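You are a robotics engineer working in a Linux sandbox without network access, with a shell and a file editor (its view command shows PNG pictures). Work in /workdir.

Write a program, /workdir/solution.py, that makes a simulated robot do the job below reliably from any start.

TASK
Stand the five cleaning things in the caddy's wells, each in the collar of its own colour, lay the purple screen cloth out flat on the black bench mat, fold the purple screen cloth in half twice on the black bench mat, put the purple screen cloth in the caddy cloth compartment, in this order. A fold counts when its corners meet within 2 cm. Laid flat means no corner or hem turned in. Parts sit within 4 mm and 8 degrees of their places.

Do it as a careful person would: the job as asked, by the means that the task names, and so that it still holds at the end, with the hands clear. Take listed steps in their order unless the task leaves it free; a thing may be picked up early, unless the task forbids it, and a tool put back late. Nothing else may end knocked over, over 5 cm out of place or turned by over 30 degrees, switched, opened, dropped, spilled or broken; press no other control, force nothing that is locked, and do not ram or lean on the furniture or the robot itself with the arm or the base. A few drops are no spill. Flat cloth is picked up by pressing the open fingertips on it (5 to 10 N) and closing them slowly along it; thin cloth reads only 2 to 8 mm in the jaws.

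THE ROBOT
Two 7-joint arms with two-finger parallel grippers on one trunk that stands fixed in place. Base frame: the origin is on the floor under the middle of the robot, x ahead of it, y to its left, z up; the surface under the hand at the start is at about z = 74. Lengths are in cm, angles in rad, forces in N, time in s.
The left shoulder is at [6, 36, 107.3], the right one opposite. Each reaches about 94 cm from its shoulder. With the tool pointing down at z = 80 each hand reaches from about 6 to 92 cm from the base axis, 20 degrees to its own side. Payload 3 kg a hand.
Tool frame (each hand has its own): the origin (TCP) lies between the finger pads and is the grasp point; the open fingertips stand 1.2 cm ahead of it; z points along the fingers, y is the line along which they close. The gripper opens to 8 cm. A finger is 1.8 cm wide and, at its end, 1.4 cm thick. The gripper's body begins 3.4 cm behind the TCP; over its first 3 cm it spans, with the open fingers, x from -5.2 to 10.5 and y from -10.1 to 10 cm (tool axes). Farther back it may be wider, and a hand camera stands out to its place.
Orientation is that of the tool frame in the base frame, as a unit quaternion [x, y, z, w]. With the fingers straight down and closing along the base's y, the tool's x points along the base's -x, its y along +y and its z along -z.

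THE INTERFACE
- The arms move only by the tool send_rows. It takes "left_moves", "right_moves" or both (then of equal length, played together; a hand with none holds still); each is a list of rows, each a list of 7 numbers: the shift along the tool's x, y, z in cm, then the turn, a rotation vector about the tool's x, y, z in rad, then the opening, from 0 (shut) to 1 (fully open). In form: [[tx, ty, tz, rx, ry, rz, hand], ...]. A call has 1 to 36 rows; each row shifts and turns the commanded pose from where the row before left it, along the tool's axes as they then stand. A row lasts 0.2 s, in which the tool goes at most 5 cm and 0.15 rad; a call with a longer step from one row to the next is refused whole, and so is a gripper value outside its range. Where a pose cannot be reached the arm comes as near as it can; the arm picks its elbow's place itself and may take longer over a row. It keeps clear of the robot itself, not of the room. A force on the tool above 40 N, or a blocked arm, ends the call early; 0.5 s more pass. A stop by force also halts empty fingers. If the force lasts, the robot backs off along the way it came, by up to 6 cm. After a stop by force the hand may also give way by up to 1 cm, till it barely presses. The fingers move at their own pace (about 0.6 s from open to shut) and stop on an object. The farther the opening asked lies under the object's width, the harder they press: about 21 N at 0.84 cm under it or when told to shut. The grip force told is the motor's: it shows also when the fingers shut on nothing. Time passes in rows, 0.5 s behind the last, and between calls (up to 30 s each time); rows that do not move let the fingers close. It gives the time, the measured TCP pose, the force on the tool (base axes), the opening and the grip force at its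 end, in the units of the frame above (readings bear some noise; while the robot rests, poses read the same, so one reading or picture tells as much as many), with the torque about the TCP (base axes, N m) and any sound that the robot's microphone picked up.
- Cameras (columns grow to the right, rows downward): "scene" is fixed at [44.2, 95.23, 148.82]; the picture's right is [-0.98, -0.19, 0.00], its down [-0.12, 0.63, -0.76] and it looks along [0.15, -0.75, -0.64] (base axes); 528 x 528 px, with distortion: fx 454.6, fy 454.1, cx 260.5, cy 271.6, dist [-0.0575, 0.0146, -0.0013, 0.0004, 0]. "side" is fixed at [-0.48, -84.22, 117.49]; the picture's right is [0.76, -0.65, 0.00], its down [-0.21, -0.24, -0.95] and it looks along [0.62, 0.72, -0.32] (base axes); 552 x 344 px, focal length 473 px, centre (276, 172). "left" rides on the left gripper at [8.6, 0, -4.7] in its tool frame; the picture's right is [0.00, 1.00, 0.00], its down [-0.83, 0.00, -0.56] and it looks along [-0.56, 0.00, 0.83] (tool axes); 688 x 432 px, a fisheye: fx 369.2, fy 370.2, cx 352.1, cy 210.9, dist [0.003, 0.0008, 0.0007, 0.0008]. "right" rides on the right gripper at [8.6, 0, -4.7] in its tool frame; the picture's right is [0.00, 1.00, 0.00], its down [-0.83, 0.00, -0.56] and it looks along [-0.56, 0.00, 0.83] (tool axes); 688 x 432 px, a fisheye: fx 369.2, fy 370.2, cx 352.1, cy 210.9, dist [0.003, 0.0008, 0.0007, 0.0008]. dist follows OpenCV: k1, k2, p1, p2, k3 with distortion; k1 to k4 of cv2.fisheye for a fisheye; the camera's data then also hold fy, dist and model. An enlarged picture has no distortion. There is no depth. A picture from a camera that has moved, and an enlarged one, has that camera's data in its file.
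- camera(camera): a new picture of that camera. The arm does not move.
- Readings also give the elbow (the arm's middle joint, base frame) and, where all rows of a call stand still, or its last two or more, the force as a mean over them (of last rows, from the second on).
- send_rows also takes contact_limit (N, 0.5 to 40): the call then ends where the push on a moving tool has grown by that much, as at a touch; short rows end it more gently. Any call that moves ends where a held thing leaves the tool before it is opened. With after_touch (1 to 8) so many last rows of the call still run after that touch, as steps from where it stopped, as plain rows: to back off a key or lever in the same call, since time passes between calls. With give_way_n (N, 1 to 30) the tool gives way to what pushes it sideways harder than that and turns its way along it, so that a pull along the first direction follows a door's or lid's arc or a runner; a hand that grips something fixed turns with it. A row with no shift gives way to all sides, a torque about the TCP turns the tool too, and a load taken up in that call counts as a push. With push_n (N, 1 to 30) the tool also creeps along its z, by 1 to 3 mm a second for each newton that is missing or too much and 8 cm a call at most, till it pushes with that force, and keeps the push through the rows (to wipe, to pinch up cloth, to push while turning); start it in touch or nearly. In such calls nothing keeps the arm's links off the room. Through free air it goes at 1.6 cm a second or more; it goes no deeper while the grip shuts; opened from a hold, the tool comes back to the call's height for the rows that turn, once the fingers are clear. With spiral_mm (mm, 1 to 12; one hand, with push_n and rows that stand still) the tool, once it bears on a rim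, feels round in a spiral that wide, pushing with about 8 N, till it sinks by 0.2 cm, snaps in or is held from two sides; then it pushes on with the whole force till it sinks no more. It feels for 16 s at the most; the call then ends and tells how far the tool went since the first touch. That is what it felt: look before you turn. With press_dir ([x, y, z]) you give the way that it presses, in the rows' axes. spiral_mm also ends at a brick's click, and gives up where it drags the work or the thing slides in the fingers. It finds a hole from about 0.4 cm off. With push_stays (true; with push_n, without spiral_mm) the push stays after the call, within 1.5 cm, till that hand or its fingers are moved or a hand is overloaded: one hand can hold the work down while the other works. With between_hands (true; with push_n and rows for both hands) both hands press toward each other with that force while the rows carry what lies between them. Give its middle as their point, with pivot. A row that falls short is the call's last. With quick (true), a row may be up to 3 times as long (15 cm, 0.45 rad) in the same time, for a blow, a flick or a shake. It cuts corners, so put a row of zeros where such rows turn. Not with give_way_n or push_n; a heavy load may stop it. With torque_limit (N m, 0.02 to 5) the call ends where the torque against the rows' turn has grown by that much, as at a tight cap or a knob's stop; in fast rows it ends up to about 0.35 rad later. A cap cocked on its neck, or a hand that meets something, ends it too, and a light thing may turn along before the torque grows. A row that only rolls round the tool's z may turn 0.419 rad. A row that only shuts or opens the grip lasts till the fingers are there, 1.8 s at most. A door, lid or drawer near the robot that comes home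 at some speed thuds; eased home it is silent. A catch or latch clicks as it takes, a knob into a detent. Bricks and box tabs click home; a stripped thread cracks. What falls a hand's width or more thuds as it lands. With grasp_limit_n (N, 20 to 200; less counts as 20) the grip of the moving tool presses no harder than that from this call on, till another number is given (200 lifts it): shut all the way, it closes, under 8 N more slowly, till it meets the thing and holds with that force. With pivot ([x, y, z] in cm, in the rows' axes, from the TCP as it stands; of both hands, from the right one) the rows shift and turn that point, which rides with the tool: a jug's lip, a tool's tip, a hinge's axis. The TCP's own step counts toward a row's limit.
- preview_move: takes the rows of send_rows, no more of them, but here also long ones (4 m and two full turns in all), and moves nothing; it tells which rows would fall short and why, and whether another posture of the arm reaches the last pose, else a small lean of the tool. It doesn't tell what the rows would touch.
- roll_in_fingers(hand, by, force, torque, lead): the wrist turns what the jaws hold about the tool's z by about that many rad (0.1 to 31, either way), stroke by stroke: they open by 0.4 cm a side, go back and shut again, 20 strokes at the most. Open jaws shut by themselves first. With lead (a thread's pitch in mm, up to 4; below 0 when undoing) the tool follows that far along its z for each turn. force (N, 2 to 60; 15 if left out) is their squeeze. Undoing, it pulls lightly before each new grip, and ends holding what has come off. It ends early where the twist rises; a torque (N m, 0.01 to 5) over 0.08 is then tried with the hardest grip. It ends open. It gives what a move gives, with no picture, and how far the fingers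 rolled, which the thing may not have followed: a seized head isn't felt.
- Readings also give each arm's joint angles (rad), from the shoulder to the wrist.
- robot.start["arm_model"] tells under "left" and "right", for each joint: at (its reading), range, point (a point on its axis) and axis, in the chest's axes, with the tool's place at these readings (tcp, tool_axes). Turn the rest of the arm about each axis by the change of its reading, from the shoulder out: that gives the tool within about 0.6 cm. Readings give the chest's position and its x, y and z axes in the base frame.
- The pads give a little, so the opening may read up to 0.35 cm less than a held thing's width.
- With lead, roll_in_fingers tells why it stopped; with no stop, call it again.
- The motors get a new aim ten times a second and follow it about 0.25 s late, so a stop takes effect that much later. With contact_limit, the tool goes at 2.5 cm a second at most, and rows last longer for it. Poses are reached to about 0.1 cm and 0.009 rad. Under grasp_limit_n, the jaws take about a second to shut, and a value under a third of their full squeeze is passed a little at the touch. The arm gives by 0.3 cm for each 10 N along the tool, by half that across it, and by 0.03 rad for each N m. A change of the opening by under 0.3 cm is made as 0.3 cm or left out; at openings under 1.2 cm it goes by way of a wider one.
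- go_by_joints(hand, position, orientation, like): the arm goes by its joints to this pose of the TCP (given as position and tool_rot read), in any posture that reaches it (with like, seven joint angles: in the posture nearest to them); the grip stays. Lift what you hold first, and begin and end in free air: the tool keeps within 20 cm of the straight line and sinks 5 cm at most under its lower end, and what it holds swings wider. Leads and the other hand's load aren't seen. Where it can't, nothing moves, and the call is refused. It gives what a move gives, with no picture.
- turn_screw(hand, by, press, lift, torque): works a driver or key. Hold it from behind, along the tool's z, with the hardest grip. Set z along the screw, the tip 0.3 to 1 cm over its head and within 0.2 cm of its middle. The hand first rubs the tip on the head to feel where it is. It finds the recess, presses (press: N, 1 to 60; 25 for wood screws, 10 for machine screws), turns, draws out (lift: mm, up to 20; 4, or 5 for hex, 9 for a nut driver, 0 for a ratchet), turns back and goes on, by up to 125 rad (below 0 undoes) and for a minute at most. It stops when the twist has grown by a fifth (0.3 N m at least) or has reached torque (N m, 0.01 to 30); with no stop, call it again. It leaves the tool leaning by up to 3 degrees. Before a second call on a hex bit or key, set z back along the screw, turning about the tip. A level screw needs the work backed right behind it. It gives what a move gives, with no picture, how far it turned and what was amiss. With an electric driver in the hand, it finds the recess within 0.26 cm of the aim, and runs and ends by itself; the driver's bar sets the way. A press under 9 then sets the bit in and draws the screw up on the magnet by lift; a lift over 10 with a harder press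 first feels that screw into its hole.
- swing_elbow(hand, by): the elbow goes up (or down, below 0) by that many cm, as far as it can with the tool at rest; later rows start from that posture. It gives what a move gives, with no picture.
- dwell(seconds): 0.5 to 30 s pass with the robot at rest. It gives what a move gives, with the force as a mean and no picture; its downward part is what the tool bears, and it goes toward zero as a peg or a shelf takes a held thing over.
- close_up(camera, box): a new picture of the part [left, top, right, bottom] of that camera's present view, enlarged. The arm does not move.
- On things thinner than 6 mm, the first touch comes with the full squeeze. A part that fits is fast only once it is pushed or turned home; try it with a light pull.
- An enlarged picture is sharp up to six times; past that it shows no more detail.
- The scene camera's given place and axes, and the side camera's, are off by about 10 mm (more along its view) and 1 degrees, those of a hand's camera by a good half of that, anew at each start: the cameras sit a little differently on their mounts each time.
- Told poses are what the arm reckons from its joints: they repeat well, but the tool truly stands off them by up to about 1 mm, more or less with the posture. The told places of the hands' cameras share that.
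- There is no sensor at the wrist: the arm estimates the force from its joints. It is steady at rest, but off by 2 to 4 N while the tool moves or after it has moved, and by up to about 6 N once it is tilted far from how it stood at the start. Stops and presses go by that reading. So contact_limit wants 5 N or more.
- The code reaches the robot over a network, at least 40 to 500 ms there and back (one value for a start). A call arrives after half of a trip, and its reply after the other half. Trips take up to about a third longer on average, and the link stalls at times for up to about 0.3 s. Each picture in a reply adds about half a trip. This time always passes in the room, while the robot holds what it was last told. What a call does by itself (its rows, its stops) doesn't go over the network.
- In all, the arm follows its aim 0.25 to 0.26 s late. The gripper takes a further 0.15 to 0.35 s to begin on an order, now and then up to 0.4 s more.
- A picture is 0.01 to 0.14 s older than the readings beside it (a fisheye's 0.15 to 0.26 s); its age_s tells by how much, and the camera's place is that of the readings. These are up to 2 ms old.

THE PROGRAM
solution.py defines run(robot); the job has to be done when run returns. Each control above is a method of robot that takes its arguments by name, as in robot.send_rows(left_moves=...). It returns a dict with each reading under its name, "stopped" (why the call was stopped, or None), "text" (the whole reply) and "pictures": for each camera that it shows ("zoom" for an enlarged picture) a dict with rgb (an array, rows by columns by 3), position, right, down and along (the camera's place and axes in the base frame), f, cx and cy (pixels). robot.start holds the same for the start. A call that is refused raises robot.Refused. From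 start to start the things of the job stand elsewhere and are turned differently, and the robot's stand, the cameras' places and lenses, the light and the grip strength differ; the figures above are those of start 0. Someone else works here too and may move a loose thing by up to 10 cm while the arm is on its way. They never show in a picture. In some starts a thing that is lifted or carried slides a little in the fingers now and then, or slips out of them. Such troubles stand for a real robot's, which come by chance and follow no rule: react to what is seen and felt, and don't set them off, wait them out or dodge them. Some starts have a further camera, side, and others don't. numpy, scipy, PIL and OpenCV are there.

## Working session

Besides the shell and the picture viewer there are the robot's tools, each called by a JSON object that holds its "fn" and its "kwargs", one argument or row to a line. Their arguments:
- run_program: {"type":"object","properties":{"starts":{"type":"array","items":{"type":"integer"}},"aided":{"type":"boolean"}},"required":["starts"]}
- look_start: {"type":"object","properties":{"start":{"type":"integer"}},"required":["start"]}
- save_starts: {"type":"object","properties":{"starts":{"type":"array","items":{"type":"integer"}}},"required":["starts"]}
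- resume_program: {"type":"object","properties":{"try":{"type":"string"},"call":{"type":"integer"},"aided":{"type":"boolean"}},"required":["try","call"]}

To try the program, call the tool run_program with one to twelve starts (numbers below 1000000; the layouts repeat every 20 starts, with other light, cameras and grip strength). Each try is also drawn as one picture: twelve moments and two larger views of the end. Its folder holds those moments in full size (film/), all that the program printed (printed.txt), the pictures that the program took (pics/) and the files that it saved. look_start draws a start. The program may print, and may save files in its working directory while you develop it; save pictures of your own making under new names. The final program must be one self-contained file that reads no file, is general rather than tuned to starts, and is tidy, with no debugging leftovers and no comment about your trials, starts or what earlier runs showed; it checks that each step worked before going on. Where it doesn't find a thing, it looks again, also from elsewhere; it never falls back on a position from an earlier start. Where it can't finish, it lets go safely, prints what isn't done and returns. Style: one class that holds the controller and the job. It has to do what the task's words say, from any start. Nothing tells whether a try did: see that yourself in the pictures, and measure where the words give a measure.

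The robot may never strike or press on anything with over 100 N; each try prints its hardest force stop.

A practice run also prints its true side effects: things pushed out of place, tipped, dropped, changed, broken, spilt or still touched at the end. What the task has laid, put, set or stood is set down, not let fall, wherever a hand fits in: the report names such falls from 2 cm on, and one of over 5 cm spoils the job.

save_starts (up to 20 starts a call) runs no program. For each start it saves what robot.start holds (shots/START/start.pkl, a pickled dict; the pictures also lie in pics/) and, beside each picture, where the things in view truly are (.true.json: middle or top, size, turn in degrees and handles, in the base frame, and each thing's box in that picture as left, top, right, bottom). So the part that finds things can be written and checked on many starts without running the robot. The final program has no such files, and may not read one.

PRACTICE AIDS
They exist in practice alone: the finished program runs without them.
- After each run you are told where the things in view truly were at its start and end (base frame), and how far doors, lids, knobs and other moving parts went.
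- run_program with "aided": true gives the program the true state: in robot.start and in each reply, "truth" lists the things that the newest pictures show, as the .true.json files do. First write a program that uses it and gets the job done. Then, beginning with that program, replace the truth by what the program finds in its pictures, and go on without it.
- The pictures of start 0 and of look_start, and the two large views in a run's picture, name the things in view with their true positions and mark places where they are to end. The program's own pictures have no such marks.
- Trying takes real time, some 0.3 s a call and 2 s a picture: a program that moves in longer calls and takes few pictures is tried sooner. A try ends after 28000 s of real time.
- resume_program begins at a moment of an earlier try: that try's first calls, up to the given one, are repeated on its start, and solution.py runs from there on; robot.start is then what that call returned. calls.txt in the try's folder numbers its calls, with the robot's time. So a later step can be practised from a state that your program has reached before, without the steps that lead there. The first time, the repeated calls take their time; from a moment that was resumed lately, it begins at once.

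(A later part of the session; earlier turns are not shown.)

```bash
cd /workdir && cat src/60_clothsee.py src/70_cloth.py harness.py exp1.py
```

```text
    # ------------------------------------------------------------------ seeing the cloth

    def cloth_shape(self, views, height=BENCH + 0.1):
        """The cloth's outline on the bench, counter-clockwise and evenly spaced, or None."""
        low = self.on_mat(-32, -62)
        cloth = clear = False
        for view in views:
            mask, seen = self.from_above(view, self.coloured(view, PURPLE).astype(np.float32), low, low + [64, 130], CELL, height)
            cloth, clear = cloth | (seen & (mask > 0.5)), clear | (seen & (mask <= 0.5))
        mask = ndimage.binary_opening(ndimage.binary_closing(cloth & ~clear, iterations=2))
        contours, _ = cv2.findContours(mask.astype(np.uint8), cv2.RETR_EXTERNAL, cv2.CHAIN_APPROX_NONE)
        contour = max(contours, key=cv2.contourArea, default=None)
        if contour is None or cv2.contourArea(contour) * CELL ** 2 < 6:
            return None
        cells = contour[:, 0, ::-1]
        points = ndimage.gaussian_filter1d(low + cells * CELL, 1.2, axis=0, mode="wrap")
        if cv2.contourArea(points.astype(np.float32), oriented=True) < 0:
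            points, cells = points[::-1], cells[::-1]
        sure = ~ndimage.binary_dilation(~(cloth | clear), iterations=3)[tuple(cells.T)]
        run = np.r_[0, np.cumsum(np.linalg.norm(np.diff(points, axis=0), axis=1))]
        even = np.arange(0, run[-1], CELL)
        points = np.column_stack([np.interp(even, run, column) for column in points.T])
        shape = SimpleNamespace(points=points, sure=np.interp(even, run, sure) > 0.99,
                                area=cv2.contourArea(contour) * CELL ** 2, middle=low + np.argwhere(mask).mean(0) * CELL)
        shape.corners = self.corners(shape)
        return shape

    def corners(self, shape):
        """The outline's pointed places, each with its two edges and how far it is from a flat right angle."""
        points, reach = shape.points, int(2.5 / CELL)
        before, after = points - np.roll(points, reach, 0), np.roll(points, -reach, 0) - points
        turn = np.degrees(np.arctan2(before[:, 0] * after[:, 1] - before[:, 1] * after[:, 0], np.sum(before * after, 1)))
        found = []
        for k in np.flatnonzero((turn == ndimage.maximum_filter1d(turn, 2 * reach, mode="wrap")) & (turn > 35)):
            arcs = [(k + way * np.arange(int(0.7 / CELL), int(4.5 / CELL))) % len(points) for way in (1, -1)]
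            if not shape.sure[np.r_[k, arcs[0][:12], arcs[1][:12]]].all():
                continue
            middles = np.array([points[arc].mean(0) for arc in arcs])
            edges = np.array([np.linalg.svd(points[arc] - middle)[2][0] for arc, middle in zip(arcs, middles)])
            edges *= np.sign(np.sum(edges * (middles - points[k]), 1))[:, None]
            normals = edges[:, ::-1] * [-1, 1]
            angle = np.degrees(np.arccos(np.clip(edges[0] @ edges[1], -1, 1)))
            if not 15 < angle < 150:
                continue
            tip = np.linalg.solve(normals, np.sum(normals * middles, 1))
            waviness = max(np.std((points[arc] - middle) @ normal) for arc, middle, normal in zip(arcs, middles, normals))
            blunt = np.linalg.norm(points - tip, axis=1).min()
            found.append(SimpleNamespace(tip=tip if blunt < 0.6 else points[k], edges=edges, inward=self.unit(edges.sum(0)),
                                         angle=angle, index=k, flaw=abs(angle - 88) / 20 + waviness / 0.15 + blunt / 0.6))
        return found

    # ------------------------------------------------------------------ handling the cloth

    def workplace(self):
        """Where the cloth's middle is to lie: on the mat, and within reach of both hands."""
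        return np.array([min(self.mat[0] - 3.0, 66.3), np.clip(0.0, self.mat[1] - 8, self.mat[1] - 1)])

    def pose_at(self, hand, position, yaw):
        """A position with the stance at this yaw that leans least and still reaches it."""
        away = self.heading(self.azimuth(hand, position) - yaw)
        stances = [(yaw, lean * away[0], lean * away[1]) for lean in (0, 4, 8, 12, 16, 20)]
        return np.array(position, float), next((s for s in stances if self.reaches(hand, position, s, 0.7)), stances[0])

    def overlook(self, hand, point, height=40.0):
        """A picture of the bench around a point, taken from nearly straight above it."""
        for pitch in (-25, -15, -5, 5, 15):
            sight = self.heading(pitch + 27)
            eye = self.at_height(point, BENCH) + height * np.array([-sight[1], 0, sight[0]])
            position = eye - self.tool(0, pitch) @ [8.6, 0, -4.7]
            if self.reaches(hand, position, (0, pitch), 1.0):
                break
        self.travel(hand, position, (0, pitch), 0.2)
        return self.look(hand)

    def has_cloth(self, *hands):
        return all(0.07 < self.width(hand) < 1.5 and self.opening[hand] == 0 for hand in hands)

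    def pinch(self, hand, point, yaw, gap=4.0):
        """Press the open fingertips on the cloth and close them; returns whether they hold some."""
        position, stance = self.pose_at(hand, self.at_height(point, BENCH + TIP + 0.6), yaw)
        self.go(hand, position + 3 * UP, stance, gap / 8, step=2.0)
        self.go(hand, position, step=0.8, options={"contact_limit": 8})
        closing = np.r_[gap, gap, np.arange(gap, 1.3, -0.4), 0.9, 0.45, 0, 0]
        self.send({hand: [[0.0] * 6 + [width / 8] for width in closing]}, push_n=7)
        self.go(hand, self.position(hand) + 1.2 * UP, opening=0.0, step=0.6, rest=1)
        if self.has_cloth(hand):
            return True
        self.release(hand)
        return False

    def release(self, *hands):
        """Open the fingers where they are and lift them off."""
        self.move(rest=3, **{hand: [(None, None, 0.5)] for hand in hands})
        self.move(step=2.0, **{hand: [(self.at_height(self.position(hand), max(89.0, self.position(hand)[2])),)] for hand in hands})

    def take(self, hand, corner, hem, along=1.3, across=3.2, gap=4.0):
        """Pinch the cloth at a corner, along one of its two hems and across it; returns whether that worked."""
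        for attempt in range(3):
            yaw = self.azimuth(hand, corner.tip) - SIDE[hand] * 45
            yaw += self.wrap(self.bearing(corner.edges[hem]) - yaw)
            if not -185 < SIDE[hand] * (yaw - self.azimuth(hand, corner.tip)) < 95:
                yaw -= 180 * np.sign(yaw)
            self.travel(hand, *self.pose_at(hand, self.at_height(corner.tip, 89.0), yaw), 0.2)
            shape = self.cloth_shape([self.look(hand)])
            close = [c for c in (shape.corners if shape else []) if np.linalg.norm(c.tip - corner.tip) < 2.5]
            if not close:
                return False
            corner = min(close, key=lambda c: c.flaw)
            skew = self.wrap(self.bearing(corner.edges[hem]) - yaw, 180)
            point = corner.tip + (along + 0.3 * attempt) * corner.edges[hem] + (across + 0.5 * attempt) * corner.edges[1 - hem]
            if self.pinch(hand, point, yaw + skew, gap + 0.8 * attempt):
                return True
        return False

    def lead(self, hand, points, yaw, step=2.5):
        """Lead the cloth in one hand through points; returns whether it is still held."""
        return not self.move(step=step, rest=1, **{hand: [self.pose_at(hand, p, yaw) for p in points]}) and self.has_cloth(hand)

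    def lead_both(self, points, apart, yaws, step=2.5):
        """Lead the middle between both hands through points; returns whether both still hold the cloth."""
        paths = {hand: [self.pose_at(hand, np.add(p, [0, SIDE[hand] * apart / 2, 0]), yaw) for p in points]
                 for hand, yaw in zip(HANDS, yaws)}
        return not self.move(step=step, rest=1, **paths) and self.has_cloth(*HANDS)

    def apart(self):
        return float(np.linalg.norm(self.position("left") - self.position("right")))

    def stretch(self, most):
        """Draw the hands apart until the cloth between them is taut; returns how far apart to keep them."""
        self.go("left", self.position("left") + [0, max(most - self.apart(), 0.1), 0], step=0.25, options={"contact_limit": 5})
        return self.apart() - 0.6

    def trailing(self, shape, direction):
        """The well formed corner that lies farthest in a direction, or None."""
        extreme = np.max(shape.points @ direction) if shape else 0.0
        corners = [c for c in (shape.corners if shape else []) if c.tip @ direction > extreme - 6 and c.angle < 125]
        return max(corners, key=lambda c: c.tip @ direction - 2 * c.flaw, default=None)

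    def find_cloth(self):
        """Look at the cloth from above, wherever it is."""
        places = [self.cloth_place, self.workplace(), self.on_mat(-3, -41), self.on_mat(-3, 25)]
        for place in places:
            for _ in range(3):
                hand = "left" if place[1] > self.workplace()[1] + 6 else "right"
                self.use(hand)
                shape = self.cloth_shape([self.overlook(hand, place, 45.0)])
                if not shape:
                    break
                place = self.cloth_place = shape.middle
                if shape.sure.mean() > 0.97:
                    return shape
            if shape:
                return shape
        raise Unfinished("the cloth was not found")

    def toss(self, shape):
        """Take the cloth up and trail it out on the mat, so that a corner lies free at its right end."""
        x, y = self.workplace()
        hand = "left" if shape.middle[1] > y + 12 else "right"
        self.use(hand)
        corner = min(shape.corners, key=lambda c: c.flaw, default=None)
        if not (corner and corner.flaw < 1.6 and shape.area > 300 and self.take(hand, corner, 0)):
            self.travel(hand, *self.pose_at(hand, self.at_height(shape.middle, 90.0), 0), 0.75)
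            self.go(hand, self.at_height(shape.middle, BENCH + 3.5), step=1.0, options={"contact_limit": 6})
            self.move(rest=3, **{hand: [(None, None, 0.0)]})
            if not self.has_cloth(hand) and not self.pinch(hand, shape.middle, 0, 5.0):
                return False
        self.cloth_place = np.array([x, y - 6])
        rise = self.at_height((self.position(hand)[:2] + shape.middle) / 2, 104.0)
        held = (self.lead(hand, [rise], self.stance(hand)[0], 3.0)
                and self.lead(hand, [self.at_height(rise, 119.0), [x - 2, y - 24, 119.0]], 0, 4.0)
                and self.lead(hand, [[x - 2, y - 24, 112.0], [x - 2, y + 6, 81.0], [x - 2, y + 12, 78.0]], 0))
        self.release(hand)
        return held

    def open_out(self):
        """From a trailed-out cloth, work up to holding two neighbouring corners; returns whether that worked."""
        x, y = self.workplace()
        self.use("right")
        corner = self.trailing(self.cloth_shape([self.overlook("right", [x, y - 12])]), np.array([0.0, -1.0]))
        if not corner or not self.take("right", corner, 0):
            return False
        if not self.lead("right", [[x - 2, self.position("right")[1] + 12, 100.0], [x - 4, y + 6, 121.0],
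                                   [x - 4, y + 6, 114.0], [x - 4, y - 26, 81.0], [x - 4, y - 33, 77.5]], 45):
            return False
        corner = self.trailing(self.cloth_shape([self.overlook("left", [x - 4, y - 2])]), np.array([0.0, 1.0]))
        if not corner or np.linalg.norm(corner.tip - self.position("right")[:2]) < 33.5:
            return False
        if not self.take("left", corner, 1, 1.5, 6.0):
            return False
        yaws = (self.stance("left")[0] + self.wrap(-45 - self.stance("left")[0], 180), 45)
        if not self.lead_both([[x + 9, y - 3, 103.0]], self.apart() - 3, yaws, 3.0):
            return False
        if not self.lead_both([[x + 9, y - 3, 97.0], [x - 8, y - 3, 80.0], [x - 11, y - 3, 78.0]], self.stretch(40.0), yaws):
            return False
        self.release("left")
        corner = self.trailing(self.cloth_shape([self.overlook("left", [x + 2, y])]), self.heading(-15))
        return (bool(corner) and 20 < np.linalg.norm(corner.tip - self.position("right")[:2]) < 31
                and self.take("left", corner, 1))

    def lay(self, way):
        """Lay the cloth out by the hem that both hands hold, away from the robot (way 1) or toward it (-1)."""
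        x, y = self.workplace()
        yaws = [self.stance(hand)[0] + self.wrap(90 - self.stance(hand)[0] + SIDE[hand] * 0 - 0, 180) for hand in HANDS]
        yaws = (-90, 90)
        if not self.lead_both([[x - way * 9, y, 98.0], [x - way * 17, y, 110.0]], min(self.apart(), 26) - 2, yaws, 3.0):
            return False
        path = [[x - way * 17, y, 104.0], [x - way * 13, y, 99.0], [x + way * 8, y, 78.0], [x + way * 11, y, 75.8]]
        return self.lead_both(path, self.stretch(28.5), yaws, 2.0)

    def let_down(self):
        """Lower whatever cloth the hands still hold onto the mat, and let go."""
        hands = [hand for hand in HANDS if self.has_cloth(hand)]
        if hands:
            if max(self.position(hand)[2] for hand in hands) > 80:
                shift = self.at_height(self.workplace(), 78.5) - np.mean([self.position(hand) for hand in hands], axis=0)
                self.move(step=2.5, **{hand: [(self.position(hand) + shift,)] for hand in hands})
            self.release(*hands)

# ---- dev harness
import pickle, time, sys
class Dev(Job):
    def __init__(s, robot):
        s.logf = open('log.txt', 'w'); s.k = 0; s.calls = 0
        robot.start.setdefault('arm_model', pickle.load(open('/workdir/shots/0/start.pkl', 'rb'))['arm_model'])
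        super().__init__(robot)
    def restore(s, path):
        d = pickle.load(open('/workdir/runs/' + path + '.pkl', 'rb'))
        s.mount, s.mat, s.balance, s.caddy = d['mount'], d['mat'], d['balance'], d['caddy']
        for h in HANDS:
            if s.width(h) < 0.6: s.opening[h] = 0.0
    def log(s, *a):
        a = [np.round(x, 2).tolist() if isinstance(x, np.ndarray) and x.dtype != object else round(float(x), 2) if isinstance(x, (float, np.floating)) else x for x in a]
        print(f"[{s.calls} t{s.state['time']:.0f}]", *a, file=s.logf, flush=True)
    def call(s, name, **kw):
        s.calls += 1
        r = super().call(name, **kw)
        if r.get('stopped') and 'as much as was asked' not in r['stopped']: s.log('STOP', r['stopped'][:130])
        odd = [l[:160] for l in r['text'].split('\n') if 'short' in l]
        if odd and name != 'preview_move': s.log('NOTE', odd)
        return r
    def look(s, camera, name=None):
        return s.keep(super().look(camera), camera, name)
    def zoom(s, camera, box, name):
        return s.keep(s.view(camera, s.call('close_up', camera=camera, box=box)['pictures']['zoom']), camera, name)
    def keep(s, v, camera, name):
        d = dict(vars(v)); d['state'] = {k: x for k, x in s.state.items() if k not in ('pictures', 'text', 'arm_model')}
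        d['mount'] = {h: m.copy() for h, m in s.mount.items()}; d['mat'] = s.mat; d['balance'] = s.balance; d['caddy'] = s.caddy
        rgb = d.pop('rgb'); d['png'] = cv2.imencode('.png', rgb)[1]
        d['call'] = s.calls
        pickle.dump(d, open((name or f'v{s.calls:03d}_{camera}') + '.pkl', 'wb'))
        return v
    def truth(s, key):
        for t in s.state.get('truth', []):
            if key in t['name']: return t
    def cl(s, tag=''):
        t = s.truth('purple')
        if t: s.log('   cloth', tag, t['own_corners'], t.get('lies_open'), t.get('top_z')); return np.array(t['own_corners'])
    def st(s, tag=''):
        s.log(tag, *[x for h in HANDS for x in (h[0], s.position(h), s.width(h), s.force(h))])
    def pose_truth(s, name):
        t = s.truth(name)
        return t and (t['centre'], t['tilt'])
    def pick(s, hand, name, stance):
        f = s.seen[name].foot
        r = super().pick(hand, name, stance)
        s.log('PICK', hand, name[:3], stance, f[:2], '->', r and 'ok', 'w', s.width(hand), '' if r else s.pose_truth(name))
        return r
    def check_grip(s, hand, held, view):
        f0 = held.foot.copy(); r = super().check_grip(hand, held, view)
        ax = s.orientation(hand); foot = s.position(hand) + ax @ held.foot; axis = ax @ held.axis
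        t = s.truth(held.name); c = foot + axis * THINGS[held.name].shape[-1][0] / 2
        if not r or np.linalg.norm(held.foot - f0) > 0.4 or (t and np.linalg.norm(c - t['centre']) > 0.25):
            s.log('  grip', r, 'moved', held.foot - f0, 'axis', axis, 'centre', c, 'w', s.width(hand), s.pose_truth(held.name))
        return r
    def fit_caddy(s, view, *a):
        c = s.caddy; r = super().fit_caddy(view, *a)
        if not r or (not a and np.linalg.norm(s.well(THINGS['green polish jar']) - s.well(THINGS['green polish jar'], c)) > 0.2): s.log('  caddy', r, s.caddy)
        return r
    def lower(s, hand, held, level, step):
        r = super().lower(hand, held, level, step)
        if r > level + 0.75: s.log('  lower', level, 'reached', r, s.force(hand))
        return r
    def carry(s, hand, held, route, stance):
        r = super().carry(hand, held, route, stance)
        if not r: s.log('  CARRY LOST', held.name, s.position(hand), s.width(hand))
        return r
    def insert(s, held):
        r = super().insert(held); s.log('INSERT', held.name[:3], r); return r
    def search(s, name, near):
        if name not in s.seen: s.log('SEARCH', name[:3])
        return super().search(name, near)
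    def shape_log(s, tag, sh):
        s.log(tag, 'area', round(sh.area), [(np.round(c.tip, 1).tolist(), round(c.angle), round(float(c.flaw), 1)) for c in sh.corners if c.flaw < 3.5]); s.cl()
def tb():
    import traceback
    return ' | '.join(l.strip() for l in traceback.format_exc().split('\n')[-8:] if '~' not in l and '^' not in l)[-420:]
def traced(name, after=None):
    def f(s, *a, **k):
        r = getattr(Job, name)(s, *a, **k)
        if after: after(s, r, *a)
        return r
    setattr(Dev, name, f)
traced('pinch', lambda s, r, h, p, yaw, *a: s.log('pinch', h, p, round(yaw), r, s.width(h)))
traced('take', lambda s, r, h, c, *a: r or s.log('take FAILED', h, c.tip))
traced('trailing', lambda s, r, sh, d: s.log('trailing', r and (np.round(r.tip, 1).tolist(), round(r.angle), round(float(r.flaw), 1), round(float(np.linalg.norm(r.tip - s.position('right')[:2])), 1)), 'true', r and s.truth('purple') and round(float(np.linalg.norm(np.array(s.truth('purple')['own_corners'])[:, :2] - r.tip, axis=1).min()), 1)))
traced('stretch', lambda s, r, *a: s.log('stretch', r))
traced('toss', lambda s, r, *a: s.log('TOSS', r))
traced('open_out', lambda s, r, *a: s.log('OPEN', r))
traced('lay', lambda s, r, *a: s.log('LAY', r))
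def fold1(j, sh, mode):
        cs = sorted(sh.corners, key=lambda c: c.flaw)[:4]; cs.sort(key=lambda c: c.tip[0])
        near = sorted(cs[:2], key=lambda c: -c.tip[1]); far = sorted(cs[2:], key=lambda c: -c.tip[1])
        a = {}; b = {}
        for h, f, n in zip(HANDS, far, near):
            u = j.unit(n.tip - f.tip); w = j.unit((far[0].tip + far[1].tip) / 2 - f.tip)
            hem = 1 if h == 'left' else 0
            if mode == 0: j.take(h, f, hem, 1.3, 2.2, 3.2)
            else: j.take(h, f, 1 - hem, 1.2, 2.4, 3.2)
            a[h] = j.position(h); ins = (a[h][:2] - f.tip) @ np.array([u, w]).T
            b[h] = j.at_height(n.tip - ins[0] * u + ins[1] * w, 76.2)
        paths = {h: [(a[h] + (b[h] - a[h]) * (1 - np.cos(t)) / 2 + UP * 9 * np.sin(t), (j.stance(h)[0], 0, 0)) for t in np.linspace(0.5, np.pi, 10)] for h in HANDS}
        j.move(step=2, rest=1, **paths)
        j.look('left', 'a7'); j.cl('held')
        j.release(*HANDS); j.park('right')
        v = j.overlook('left', (near[0].tip + near[1].tip) / 2 + [7, 0], 34); j.keep(v, 'left', 'a8'); sh = j.cloth_shape([v]); j.shape_log('fold1', sh)
def run(robot):
    import os
    k = int(os.getcwd().split('start')[-1])
    j = Dev(robot)
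    try:
        j.survey(); j.cloth_place = j.on_mat(-3, -41)
        for n in range(3):
            ok = j.toss(j.find_cloth()) and j.open_out() and j.lay(1)
            j.let_down()
            if ok: break
        sh = j.find_cloth(); j.look('right', 'a6'); j.shape_log('flat', sh)
        if sh.area > 820: fold1(j, sh, k % 2)
    except Exception as e:
        j.log(tb())
    j.log('END')
```

```bash
cd /workdir && cat src/30_camera.py src/40_things.py
```

```text
    # ------------------------------------------------------------------ cameras

    def view(self, camera, picture):
        axes = Rotation.from_matrix(np.array([picture["right"], picture["down"], picture["along"]]).T).as_matrix()
        return SimpleNamespace(
            camera=camera, rgb=np.asarray(picture["rgb"]), origin=np.array(picture["position"], float), axes=axes,
            focal=np.array([picture["f"], picture.get("fy", picture["f"])], float),
            centre=np.array([picture["cx"], picture["cy"]], float),
            gap=self.state.get(camera + "_grip_width"), model=picture.get("model"), dist=np.array(picture.get("dist", [0.0] * 5), float))

    def look(self, camera):
        return self.view(camera, self.call("camera", camera=camera)["pictures"][camera])

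    def camera_pose(self, view, mount=None):
        """Place and axes of a view's camera, with the error of its mount taken out."""
        mount = self.mount.get(view.camera, np.zeros(6)) if mount is None else mount
        return view.origin + view.axes @ mount[:3], view.axes @ Rotation.from_rotvec(mount[3:]).as_matrix()

    def project(self, view, points, mount=None):
        origin, axes = self.camera_pose(view, mount)
        local = (np.asarray(points, float) - origin) @ axes
        off_axis = np.maximum(np.hypot(local[..., 0], local[..., 1]), 1e-9)
        if view.model == "fisheye":
            angle = np.arctan2(off_axis, local[..., 2])
            radius = angle * np.polyval([*view.dist[3::-1], 1.0], angle ** 2)
        else:
            radius = np.minimum(off_axis / np.maximum(local[..., 2], 1e-3), 3.0)
            radius = radius * np.polyval([view.dist[1], view.dist[0], 1.0], radius ** 2)
        return local[..., :2] * (radius / off_axis)[..., None] * view.focal + view.centre

    def rays(self, view, pixels):
        flat = (np.asarray(pixels, float) - view.centre) / view.focal
        radius = np.maximum(np.linalg.norm(flat, axis=-1), 1e-9)
        terms = view.dist[3::-1] if view.model == "fisheye" else view.dist[1::-1]
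        true = radius
        for _ in range(5):
            true = radius / np.polyval([*terms, 1.0], true ** 2)
        angle = true if view.model == "fisheye" else np.arctan(true)
        local = np.concatenate([flat * (np.sin(angle) / radius)[..., None], np.cos(angle)[..., None]], -1)
        return local @ self.camera_pose(view)[1].T

    def on_level(self, view, pixels, height=BENCH):
        """Where the pixels' rays meet a level plane."""
        origin, rays = self.camera_pose(view)[0], self.rays(view, pixels)
        return origin + rays * ((height - origin[2]) / np.minimum(rays[..., 2:], -1e-3))

    @staticmethod
    def in_picture(view, pixels, margin=2):
        size = np.array(view.rgb.shape[1::-1])
        return np.all((pixels >= margin) & (pixels <= size - 1 - margin), axis=-1)

    @staticmethod
    def sample(image, pixels):
        pixels = np.asarray(pixels, float)
        return ndimage.map_coordinates(image, [pixels[..., 1], pixels[..., 0]], order=1, mode="nearest")

    def clear_of_fingers(self, view, pixels):
        """Pixels that lie in the picture and outside the part of it that the fingers may fill."""
        across, down = np.moveaxis((pixels - view.centre) / view.focal, -1, 0)
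        beyond = np.abs(across) - np.arctan(view.gap / 20) + 0.1
        fingers = (down > 0.34 - 0.0175 * view.gap) & (beyond > 0) & (beyond < 0.55)
        return self.in_picture(view, pixels) & ~fingers

    def from_above(self, view, image, low, high, cell, height=BENCH):
        """The image as a map of a level plane (rows along x, columns along y) and the part of it seen."""
        x, y = np.meshgrid(np.arange(low[0], high[0], cell), np.arange(low[1], high[1], cell), indexing="ij")
        pixels = self.project(view, np.stack([x, y, np.full_like(x, height)], -1)).astype(np.float32)
        return cv2.remap(image, pixels, None, cv2.INTER_LINEAR), self.clear_of_fingers(view, pixels)

    @staticmethod
    def grey(view):
        return view.rgb.astype(np.float32).mean(axis=2)

    # ------------------------------------------------------------------ the mat and the cameras' mounts

    def find_mat(self, views):
        """Middle and turn of the dark rectangle with a light border; also how well it matches."""
        low, high, cell = np.array([15.0, -70.0]), np.array([115.0, 70.0]), 0.5
        total = count = 0.0
        for view in views:
            level, seen = self.from_above(view, np.log(self.grey(view) + 10), low, high, cell)
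            total, count = total + level * seen, count + seen
        seen = (count > 0).astype(np.float32)
        level = (total / np.maximum(count, 1)).astype(np.float32)
        best = (-np.inf, None)
        span = np.arange(-76, 77) * cell
        for turn in range(-12, 13, 3):
            along = self.heading(turn)
            local = [np.add.outer(span * along[0], span * along[1]), np.add.outer(-span * along[1], span * along[0])]
            score = 0.0
            for axis, sign in EDGES:
                beyond = sign * local[axis] - MAT[axis] / 2
                beside = np.abs(local[1 - axis]) < MAT[1 - axis] / 2
                means, shares = [], []
                for middle in (1.2, -1.2):
                    band = ((np.abs(beyond - middle) < 1.1) & beside).astype(np.float32)
                    share, light = (cv2.filter2D(m, -1, band / band.sum(), borderType=cv2.BORDER_CONSTANT)
                                    for m in (seen, level))
                    means.append(light / np.maximum(share, 1e-3))
                    shares.append(np.clip(3 * share, 0, 1))
                score = score + np.minimum(*shares) * (np.tanh(1.5 * (means[0] - means[1])) - 0.25)
            cell_index = np.unravel_index(score.argmax(), score.shape)
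            if score[cell_index] > best[0]:
                best = (score[cell_index], np.array([*(low + np.array(cell_index) * cell), turn]))
        return best[1], best[0]

    def mat_edges(self, view, reach):
        """Pixels on the mat's outline, found within reach (cm) of where it is expected, and their edges."""
        grey = cv2.GaussianBlur(self.grey(view), (0, 0), 0.8)
        found, edges = [], []
        for edge, (axis, sign) in enumerate(EDGES):
            local = np.zeros((2, 50, 41))
            local[axis] = sign * (MAT[axis] / 2 + np.linspace(-reach, reach, 41))
            local[1 - axis] = np.linspace(-1, 1, 50)[:, None] * (MAT[1 - axis] / 2 - 2)
            pixels = self.project(view, np.dstack([self.on_mat(*local), np.full((50, 41), BENCH)]))
            for line, profile in zip(pixels, self.sample(grey, pixels)):
                dark, light = profile[:5].mean(), profile[-5:].mean()
                rising = np.flatnonzero(np.diff((profile > (dark + light) / 2).astype(int)))
                if len(rising) == 1 and light > 1.5 * dark and self.clear_of_fingers(view, line).all():
                    k = rising[0]
                    share = ((dark + light) / 2 - profile[k]) / (profile[k + 1] - profile[k])
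                    found.append(line[k] + share * (line[k + 1] - line[k]))
                    edges.append(edge)
        return np.reshape(found, (-1, 2)), np.array(edges, int)

    def fit_mounts(self, views):
        """Fit the mat's place and both cameras' mounts to the mat's outline in all views."""
        prior = np.array([0.5, 0.5, 0.5, 0.012, 0.012, 0.012] * 2)

        def misfit(values):
            self.mat = values[:3]
            self.mount = {"left": values[4:10], "right": values[10:16]}
            along = self.heading(self.mat[2])
            normals = np.array([-along, along, [along[1], -along[0]], [-along[1], along[0]]])
            parts = [values[4:] / prior * 0.3]
            for view, (pixels, edges) in zip(views, outlines):
                points = self.on_level(view, pixels)
                beyond = np.sum((points[:, :2] - self.mat[:2]) * normals[edges], 1) - MAT[edges // 2] / 2 - values[3]
                parts.append(beyond * 300 / np.linalg.norm(points - view.origin, axis=1))
            return np.concatenate(parts)

        values = np.concatenate([self.mat, [0.0], self.mount["left"], self.mount["right"]])
        for reach in (2.5, 1.2, 0.8):
            outlines = [self.mat_edges(view, reach) for view in views]
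            values = least_squares(misfit, values, loss="soft_l1", x_scale=np.r_[1, 1, 1, 1, prior]).x
        errors = misfit(values)[12:]
        return float(np.median(np.abs(errors))) if len(errors) > 100 else np.inf

    def survey(self):
        """Find the mat, then calibrate both hand cameras on its outline from several poses."""
        for x, y, z, pitch in ((52, 20, 108, -15), (46, 22, 118, -8), (58, 26, 116, -15)):
            self.move(rest=1, **{h: [([x, SIDE[h] * y, z], (0, pitch), 1.0)] for h in HANDS})
            views = [self.look(h) for h in HANDS]
            self.mat, match = self.find_mat(views)
            if match > 1.0 and self.fit_mounts(views) < 0.6:
                break
        else:
            raise Unfinished("the bench mat was not found")
        for x, y, z, yaw, pitch in ((-14, 22, 95, 45, -20), (-12, 20, 93, -50, -25), (-14, 23, 92, 0, -45),
                                    (-8, 22, 97, -10, 10)):
            self.move(rest=1, **{h: [([*self.on_mat(x, SIDE[h] * y), z], (SIDE[h] * yaw, pitch))]
                                 for h in HANDS})
            views += [self.look(h) for h in HANDS]
        if self.fit_mounts(views) > 0.6:
            raise Unfinished("the hand cameras could not be calibrated")
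        grid = self.at_height(self.on_mat(*np.meshgrid(np.linspace(-20, 20, 30), np.linspace(-26, 26, 30))), BENCH)
        for view in views[:2]:
            pixels = self.project(view, grid)
            columns, rows = pixels[self.clear_of_fingers(view, pixels)].astype(int).T
            neutral = np.median(view.rgb[rows, columns], axis=0)
            self.balance[view.camera] = neutral.mean() / neutral
        return views

    # ------------------------------------------------------------------ seeing the five things

    def balanced(self, view):
        return (view.rgb * (self.balance.get(view.camera, np.ones(3)) / 255)).astype(np.float32)

    def coloured(self, view, colour):
        """Mask of the pixels that have this colour."""
        hue, strength, light = cv2.split(cv2.cvtColor(cv2.GaussianBlur(self.balanced(view), (0, 0), 0.9),
                                                      cv2.COLOR_RGB2HSV))
        mask = (np.abs(self.wrap(hue - colour.hue)) < colour.spread) & (strength > colour.pale)
        return (mask & (strength * light > 0.035)).astype(np.uint8)

    def tint(self, view, colour):
        """How much of this colour each pixel holds; zero for any grey."""
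        weights = np.cos(np.radians(colour.hue - np.array([0, 120, 240])))
        return cv2.GaussianBlur(self.balanced(view) @ weights.astype(np.float32), (0, 0), 0.8)

    def outline(self, view, thing, foot, axis, beyond=0.0):
        """Points on the outline of a thing's coloured part as the camera sees it, moved outward by beyond."""
        levels, radii = np.array(thing.shape).T
        eye = self.camera_pose(view)[0] - foot
        eye_level = eye @ axis
        near = self.unit(eye - eye_level * axis)
        distance = max(eye @ near, 1e-3)
        side = np.linspace(0.4, thing.painted - 0.4 - thing.label[1] + thing.label[0], 14)
        side = side + (side > thing.label[0]) * (thing.label[1] - thing.label[0])
        slope = (np.interp(side + 0.05, levels, radii) - np.interp(side - 0.05, levels, radii)) / 0.1
        graze = np.arccos(np.clip((np.interp(side, levels, radii) + slope * (eye_level - side)) / distance, -0.9, 0.9))
        arc = np.linspace(-0.9, 0.9, 15) * graze[0]
        height = np.concatenate([side, side, np.full(15, thing.heel), np.full(9, thing.painted)])
        angle = np.concatenate([graze, -graze, arc if eye_level > 0 else np.pi + arc, np.linspace(-0.9, 0.9, 9)])
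        outward = np.outer(np.cos(angle), near) + np.outer(np.sin(angle), np.cross(axis, near))
        points = foot + np.outer(height, axis) + np.interp(height, levels, radii)[:, None] * outward
        tangent = np.vstack([np.tile(axis, (28, 1)), np.cross(axis, outward[28:])])
        normal = self.unit(np.cross(tangent, points - foot - eye))
        away = np.vstack([outward[:28], 0.3 * outward[28:43] - axis, np.tile(axis, (9, 1))])
        return points + beyond * normal * np.sign(np.sum(normal * away, 1))[:, None]

    def trace(self, view, tint, thing, foot, axis, reach):
        """Where the colour ends near each outline point: pixels, normals (per cm) and whether found."""
        middle = self.project(view, self.outline(view, thing, foot, axis))
        normal = (self.project(view, self.outline(view, thing, foot, axis, 0.1)) - middle) / 0.1
        scale = np.maximum(np.linalg.norm(normal, axis=1), 1.0)
        reach = np.maximum(reach, 3.0 / scale)
        offsets = np.outer(reach, np.linspace(-1, 1, 25))
        lines = middle[:, None] + offsets[..., None] * normal[:, None]
        profile = self.sample(tint, lines)
        inner, outer = profile[:, :4].mean(1), profile[:, -4:].mean(1)
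        share = np.clip((profile - outer[:, None]) / np.maximum(inner - outer, 1e-3)[:, None], 0, 1)
        edge = ((share[:, 1:] + share[:, :-1]).mean(1) - 1) * reach
        found = (inner - outer > 0.04) & (outer < 0.45 * inner) & self.in_picture(view, lines).all(1)
        return middle + edge[:, None] * normal, normal / scale[:, None] ** 2, found

    def fit_pose(self, views, thing, pose_of, values, stiffness, reaches=(0.5, 0.3, 0.2)):
        """Fit the values of pose_of(values) -> (foot, axis) to the colour's edges; also the share that agrees."""
        tints = [self.tint(view, thing) for view in views]
        start = values = np.array(values, float)

        def misfit(trial):
            parts = [np.sum((self.project(view, self.outline(view, thing, *pose_of(trial))) - pixels) * normal, 1)[found]
                     for view, (pixels, normal, found) in zip(views, traces)]
            return np.concatenate([(trial - start) * stiffness, *parts])

        for reach in reaches:
            traces = [self.trace(view, tint, thing, *pose_of(values), reach) for view, tint in zip(views, tints)]
            values = least_squares(misfit, values, loss="cauchy", f_scale=reach / 5, max_nfev=25).x
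        return values, np.sum(np.abs(misfit(values)[len(start):]) < 0.1) / (52 * len(views))

    def resting(self, thing, values):
        """Foot and axis of a thing that stands at (x, y) or lies with its foot at (x, y) toward a heading."""
        floor = WELL_FLOOR if self.in_caddy(values[:2]) else BENCH
        if len(values) == 2:
            return self.at_height(values, floor), UP
        rise = (max(radius for _, radius in thing.shape) - thing.shape[0][1]) / 5.5
        return self.at_height(values[:2], floor + thing.shape[0][1]), self.unit([*self.heading(values[2]), rise])

    def in_caddy(self, points, margin=0.0):
        local = self.placed([0, 0, -self.caddy[2]], *(np.asarray(points)[..., :2] - self.caddy[:2]).T)
        return np.all(np.abs(local) < CADDY / 2 + margin, axis=-1)

    def on_bench(self, point):
        """Whether a point lies on the part of the bench that is worked on, and not behind the leaflet."""
        x, y = self.placed([0, 0, -self.mat[2]], *(point[:2] - self.mat[:2]))
        ahead, beside = self.placed([0, 0, -self.caddy[2]], *(point[:2] - self.caddy[:2]))
        return abs(x) < 33 and -57 < y < 68 and not (ahead > WELL_ROW + 5 and abs(beside) < 24)

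    def find_thing(self, view, name, near=None):
        """The best match of a thing in a view, standing or lying, or None; near is where it may still stand."""
        thing = THINGS[name]
        mask = self.coloured(view, thing)
        collar = self.well(thing) + (thing.collar + 0.6) * self.heading(np.arange(0, 360, 20)).T
        cv2.fillPoly(mask, [self.project(view, self.at_height(collar, COLLAR_TOP)).round().astype(np.int32)], 0)
        soft = cv2.GaussianBlur(mask.astype(np.float32), (0, 0), 1.0)
        shifts = self.at_height(np.stack(np.meshgrid(*[np.arange(-2.4, 2.5, 0.3)] * 2), -1).reshape(-1, 1, 2), 0.0)

        def shifted(guess):
            foot, axis = self.resting(thing, guess)
            inner, outer = (self.sample(soft, self.project(view, shifts + self.outline(view, thing, foot, axis, beyond))).mean(1)
                            for beyond in (-0.3, 0.3))
            return np.max(inner - outer), np.r_[guess[:2] + shifts[np.argmax(inner - outer), 0, :2], guess[2:]]

        guesses = [] if near is None else [shifted(near[:2])]
        _, _, stats, middles = cv2.connectedComponentsWithStats(cv2.dilate(mask, np.ones((5, 5), np.uint8)))
        for k in 1 + np.argsort(-stats[1:, cv2.CC_STAT_AREA])[:6]:
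            upright, lying = (self.on_level(view, middles[k], BENCH + h) for h in (thing.painted / 2, 1.5))
            size = stats[k, cv2.CC_STAT_AREA] * (np.linalg.norm(upright - view.origin) / view.focal[0]) ** 2
            if self.on_bench(upright) and 1.5 < size < 110:
                turned = [shifted(np.r_[lying[:2] - self.heading(a) * thing.painted / 2, a]) for a in range(0, 360, 12)]
                guesses += [shifted(upright[:2]), *sorted(turned, key=lambda guess: -guess[0])[:2]]
        best = None
        for contrast, guess in guesses:
            if contrast > 0.28:
                values, agree = self.fit_pose([view], thing, lambda v: self.resting(thing, v), guess,
                                              np.array([0.02, 0.02, 0.002])[:len(guess)])
                score = (agree + contrast) / 2 + (0.1 if len(guess) == 2 else 0.0)
                if score > (best.score if best else 0.48):
                    foot, axis = self.resting(thing, values)
                    best = SimpleNamespace(foot=foot, axis=axis, standing=len(guess) == 2, score=score)
        return best

    # ------------------------------------------------------------------ seeing the caddy

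    def well(self, thing, caddy=None):
        return self.placed(self.caddy if caddy is None else caddy, WELL_ROW, thing.well)

    def find_caddy(self, view):
        """Place the caddy by its five coloured collars; returns whether they were seen."""
        cell, low, high = 0.15, self.on_mat(-12, 18), self.on_mat(26, 68)
        maps = []
        for thing in THINGS.values():
            mask, seen = self.from_above(view, self.coloured(view, thing).astype(np.float32), low, high, cell, COLLAR_TOP)
            span = np.hypot(*np.meshgrid(*[np.arange(-20, 21) * cell] * 2)) - thing.collar
            ring, outside = np.abs(span) < 0.14, np.abs(span - 0.45) < 0.14
            maps.append(cv2.filter2D(mask * seen, -1, (ring / ring.sum() - outside / outside.sum()).astype(np.float32)))
        best = (0.0, None)
        for turn in np.arange(-30.0, 30.1, 1.5):
            offsets = [self.placed([0, 0, turn], 0.0, thing.well) / cell for thing in THINGS.values()]
            score = sum(ndimage.shift(m, -np.round(offset), order=0) for m, offset in zip(maps, offsets))
            index = np.unravel_index(score.argmax(), score.shape)
            if score[index] > best[0]:
                best = (score[index], np.array([*(low + np.array(index) * cell - WELL_ROW * self.heading(turn)), turn]))
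        if best[0] < 0.9:
            return False
        self.caddy = best[1]
        return self.fit_caddy(view, 1e-3)

    def fit_caddy(self, view, stiffness=0.3):
        """Refine the caddy's place on what shows of its collars; returns whether enough of them did."""
        caddy, things = self.caddy, list(THINGS.values())
        tints = [self.tint(view, thing) * cv2.dilate(self.coloured(view, thing), np.ones((7, 7), np.uint8))
                 for thing in things]
        spokes, offsets = self.heading(np.arange(0, 360, 10)).T, np.linspace(-0.42, 0.42, 15)

        def misfit(trial):
            return np.concatenate([np.linalg.norm(points - self.well(thing, trial), axis=1) - thing.collar
                                   for thing, points in zip(things, ridges)] + [[1e-3, 1e-3, stiffness] * (trial - self.caddy)])

        for _ in range(3):
            ridges = []
            for thing, tint in zip(things, tints):
                lines = self.well(thing, caddy) + spokes[:, None] * (thing.collar + offsets)[:, None]
                pixels = self.project(view, self.at_height(lines, COLLAR_TOP))
                profile = self.sample(tint, pixels)
                peak = profile.max(1)
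                good = (peak > 0.08) & (profile[:, [0, -1]].max(1) < 0.4 * peak) & self.in_picture(view, pixels).all(1)
                weight = np.maximum(profile - 0.5 * peak[:, None], 0)[good]
                ridges.append(np.einsum("ij,ijk->ik", weight / weight.sum(1, keepdims=True), lines[good]))
            caddy = least_squares(misfit, caddy, loss="cauchy", f_scale=0.06).x
        if np.sum(np.abs(misfit(caddy)[:-3]) < 0.1) < 12:
            return False
        self.caddy = caddy
        return True
```

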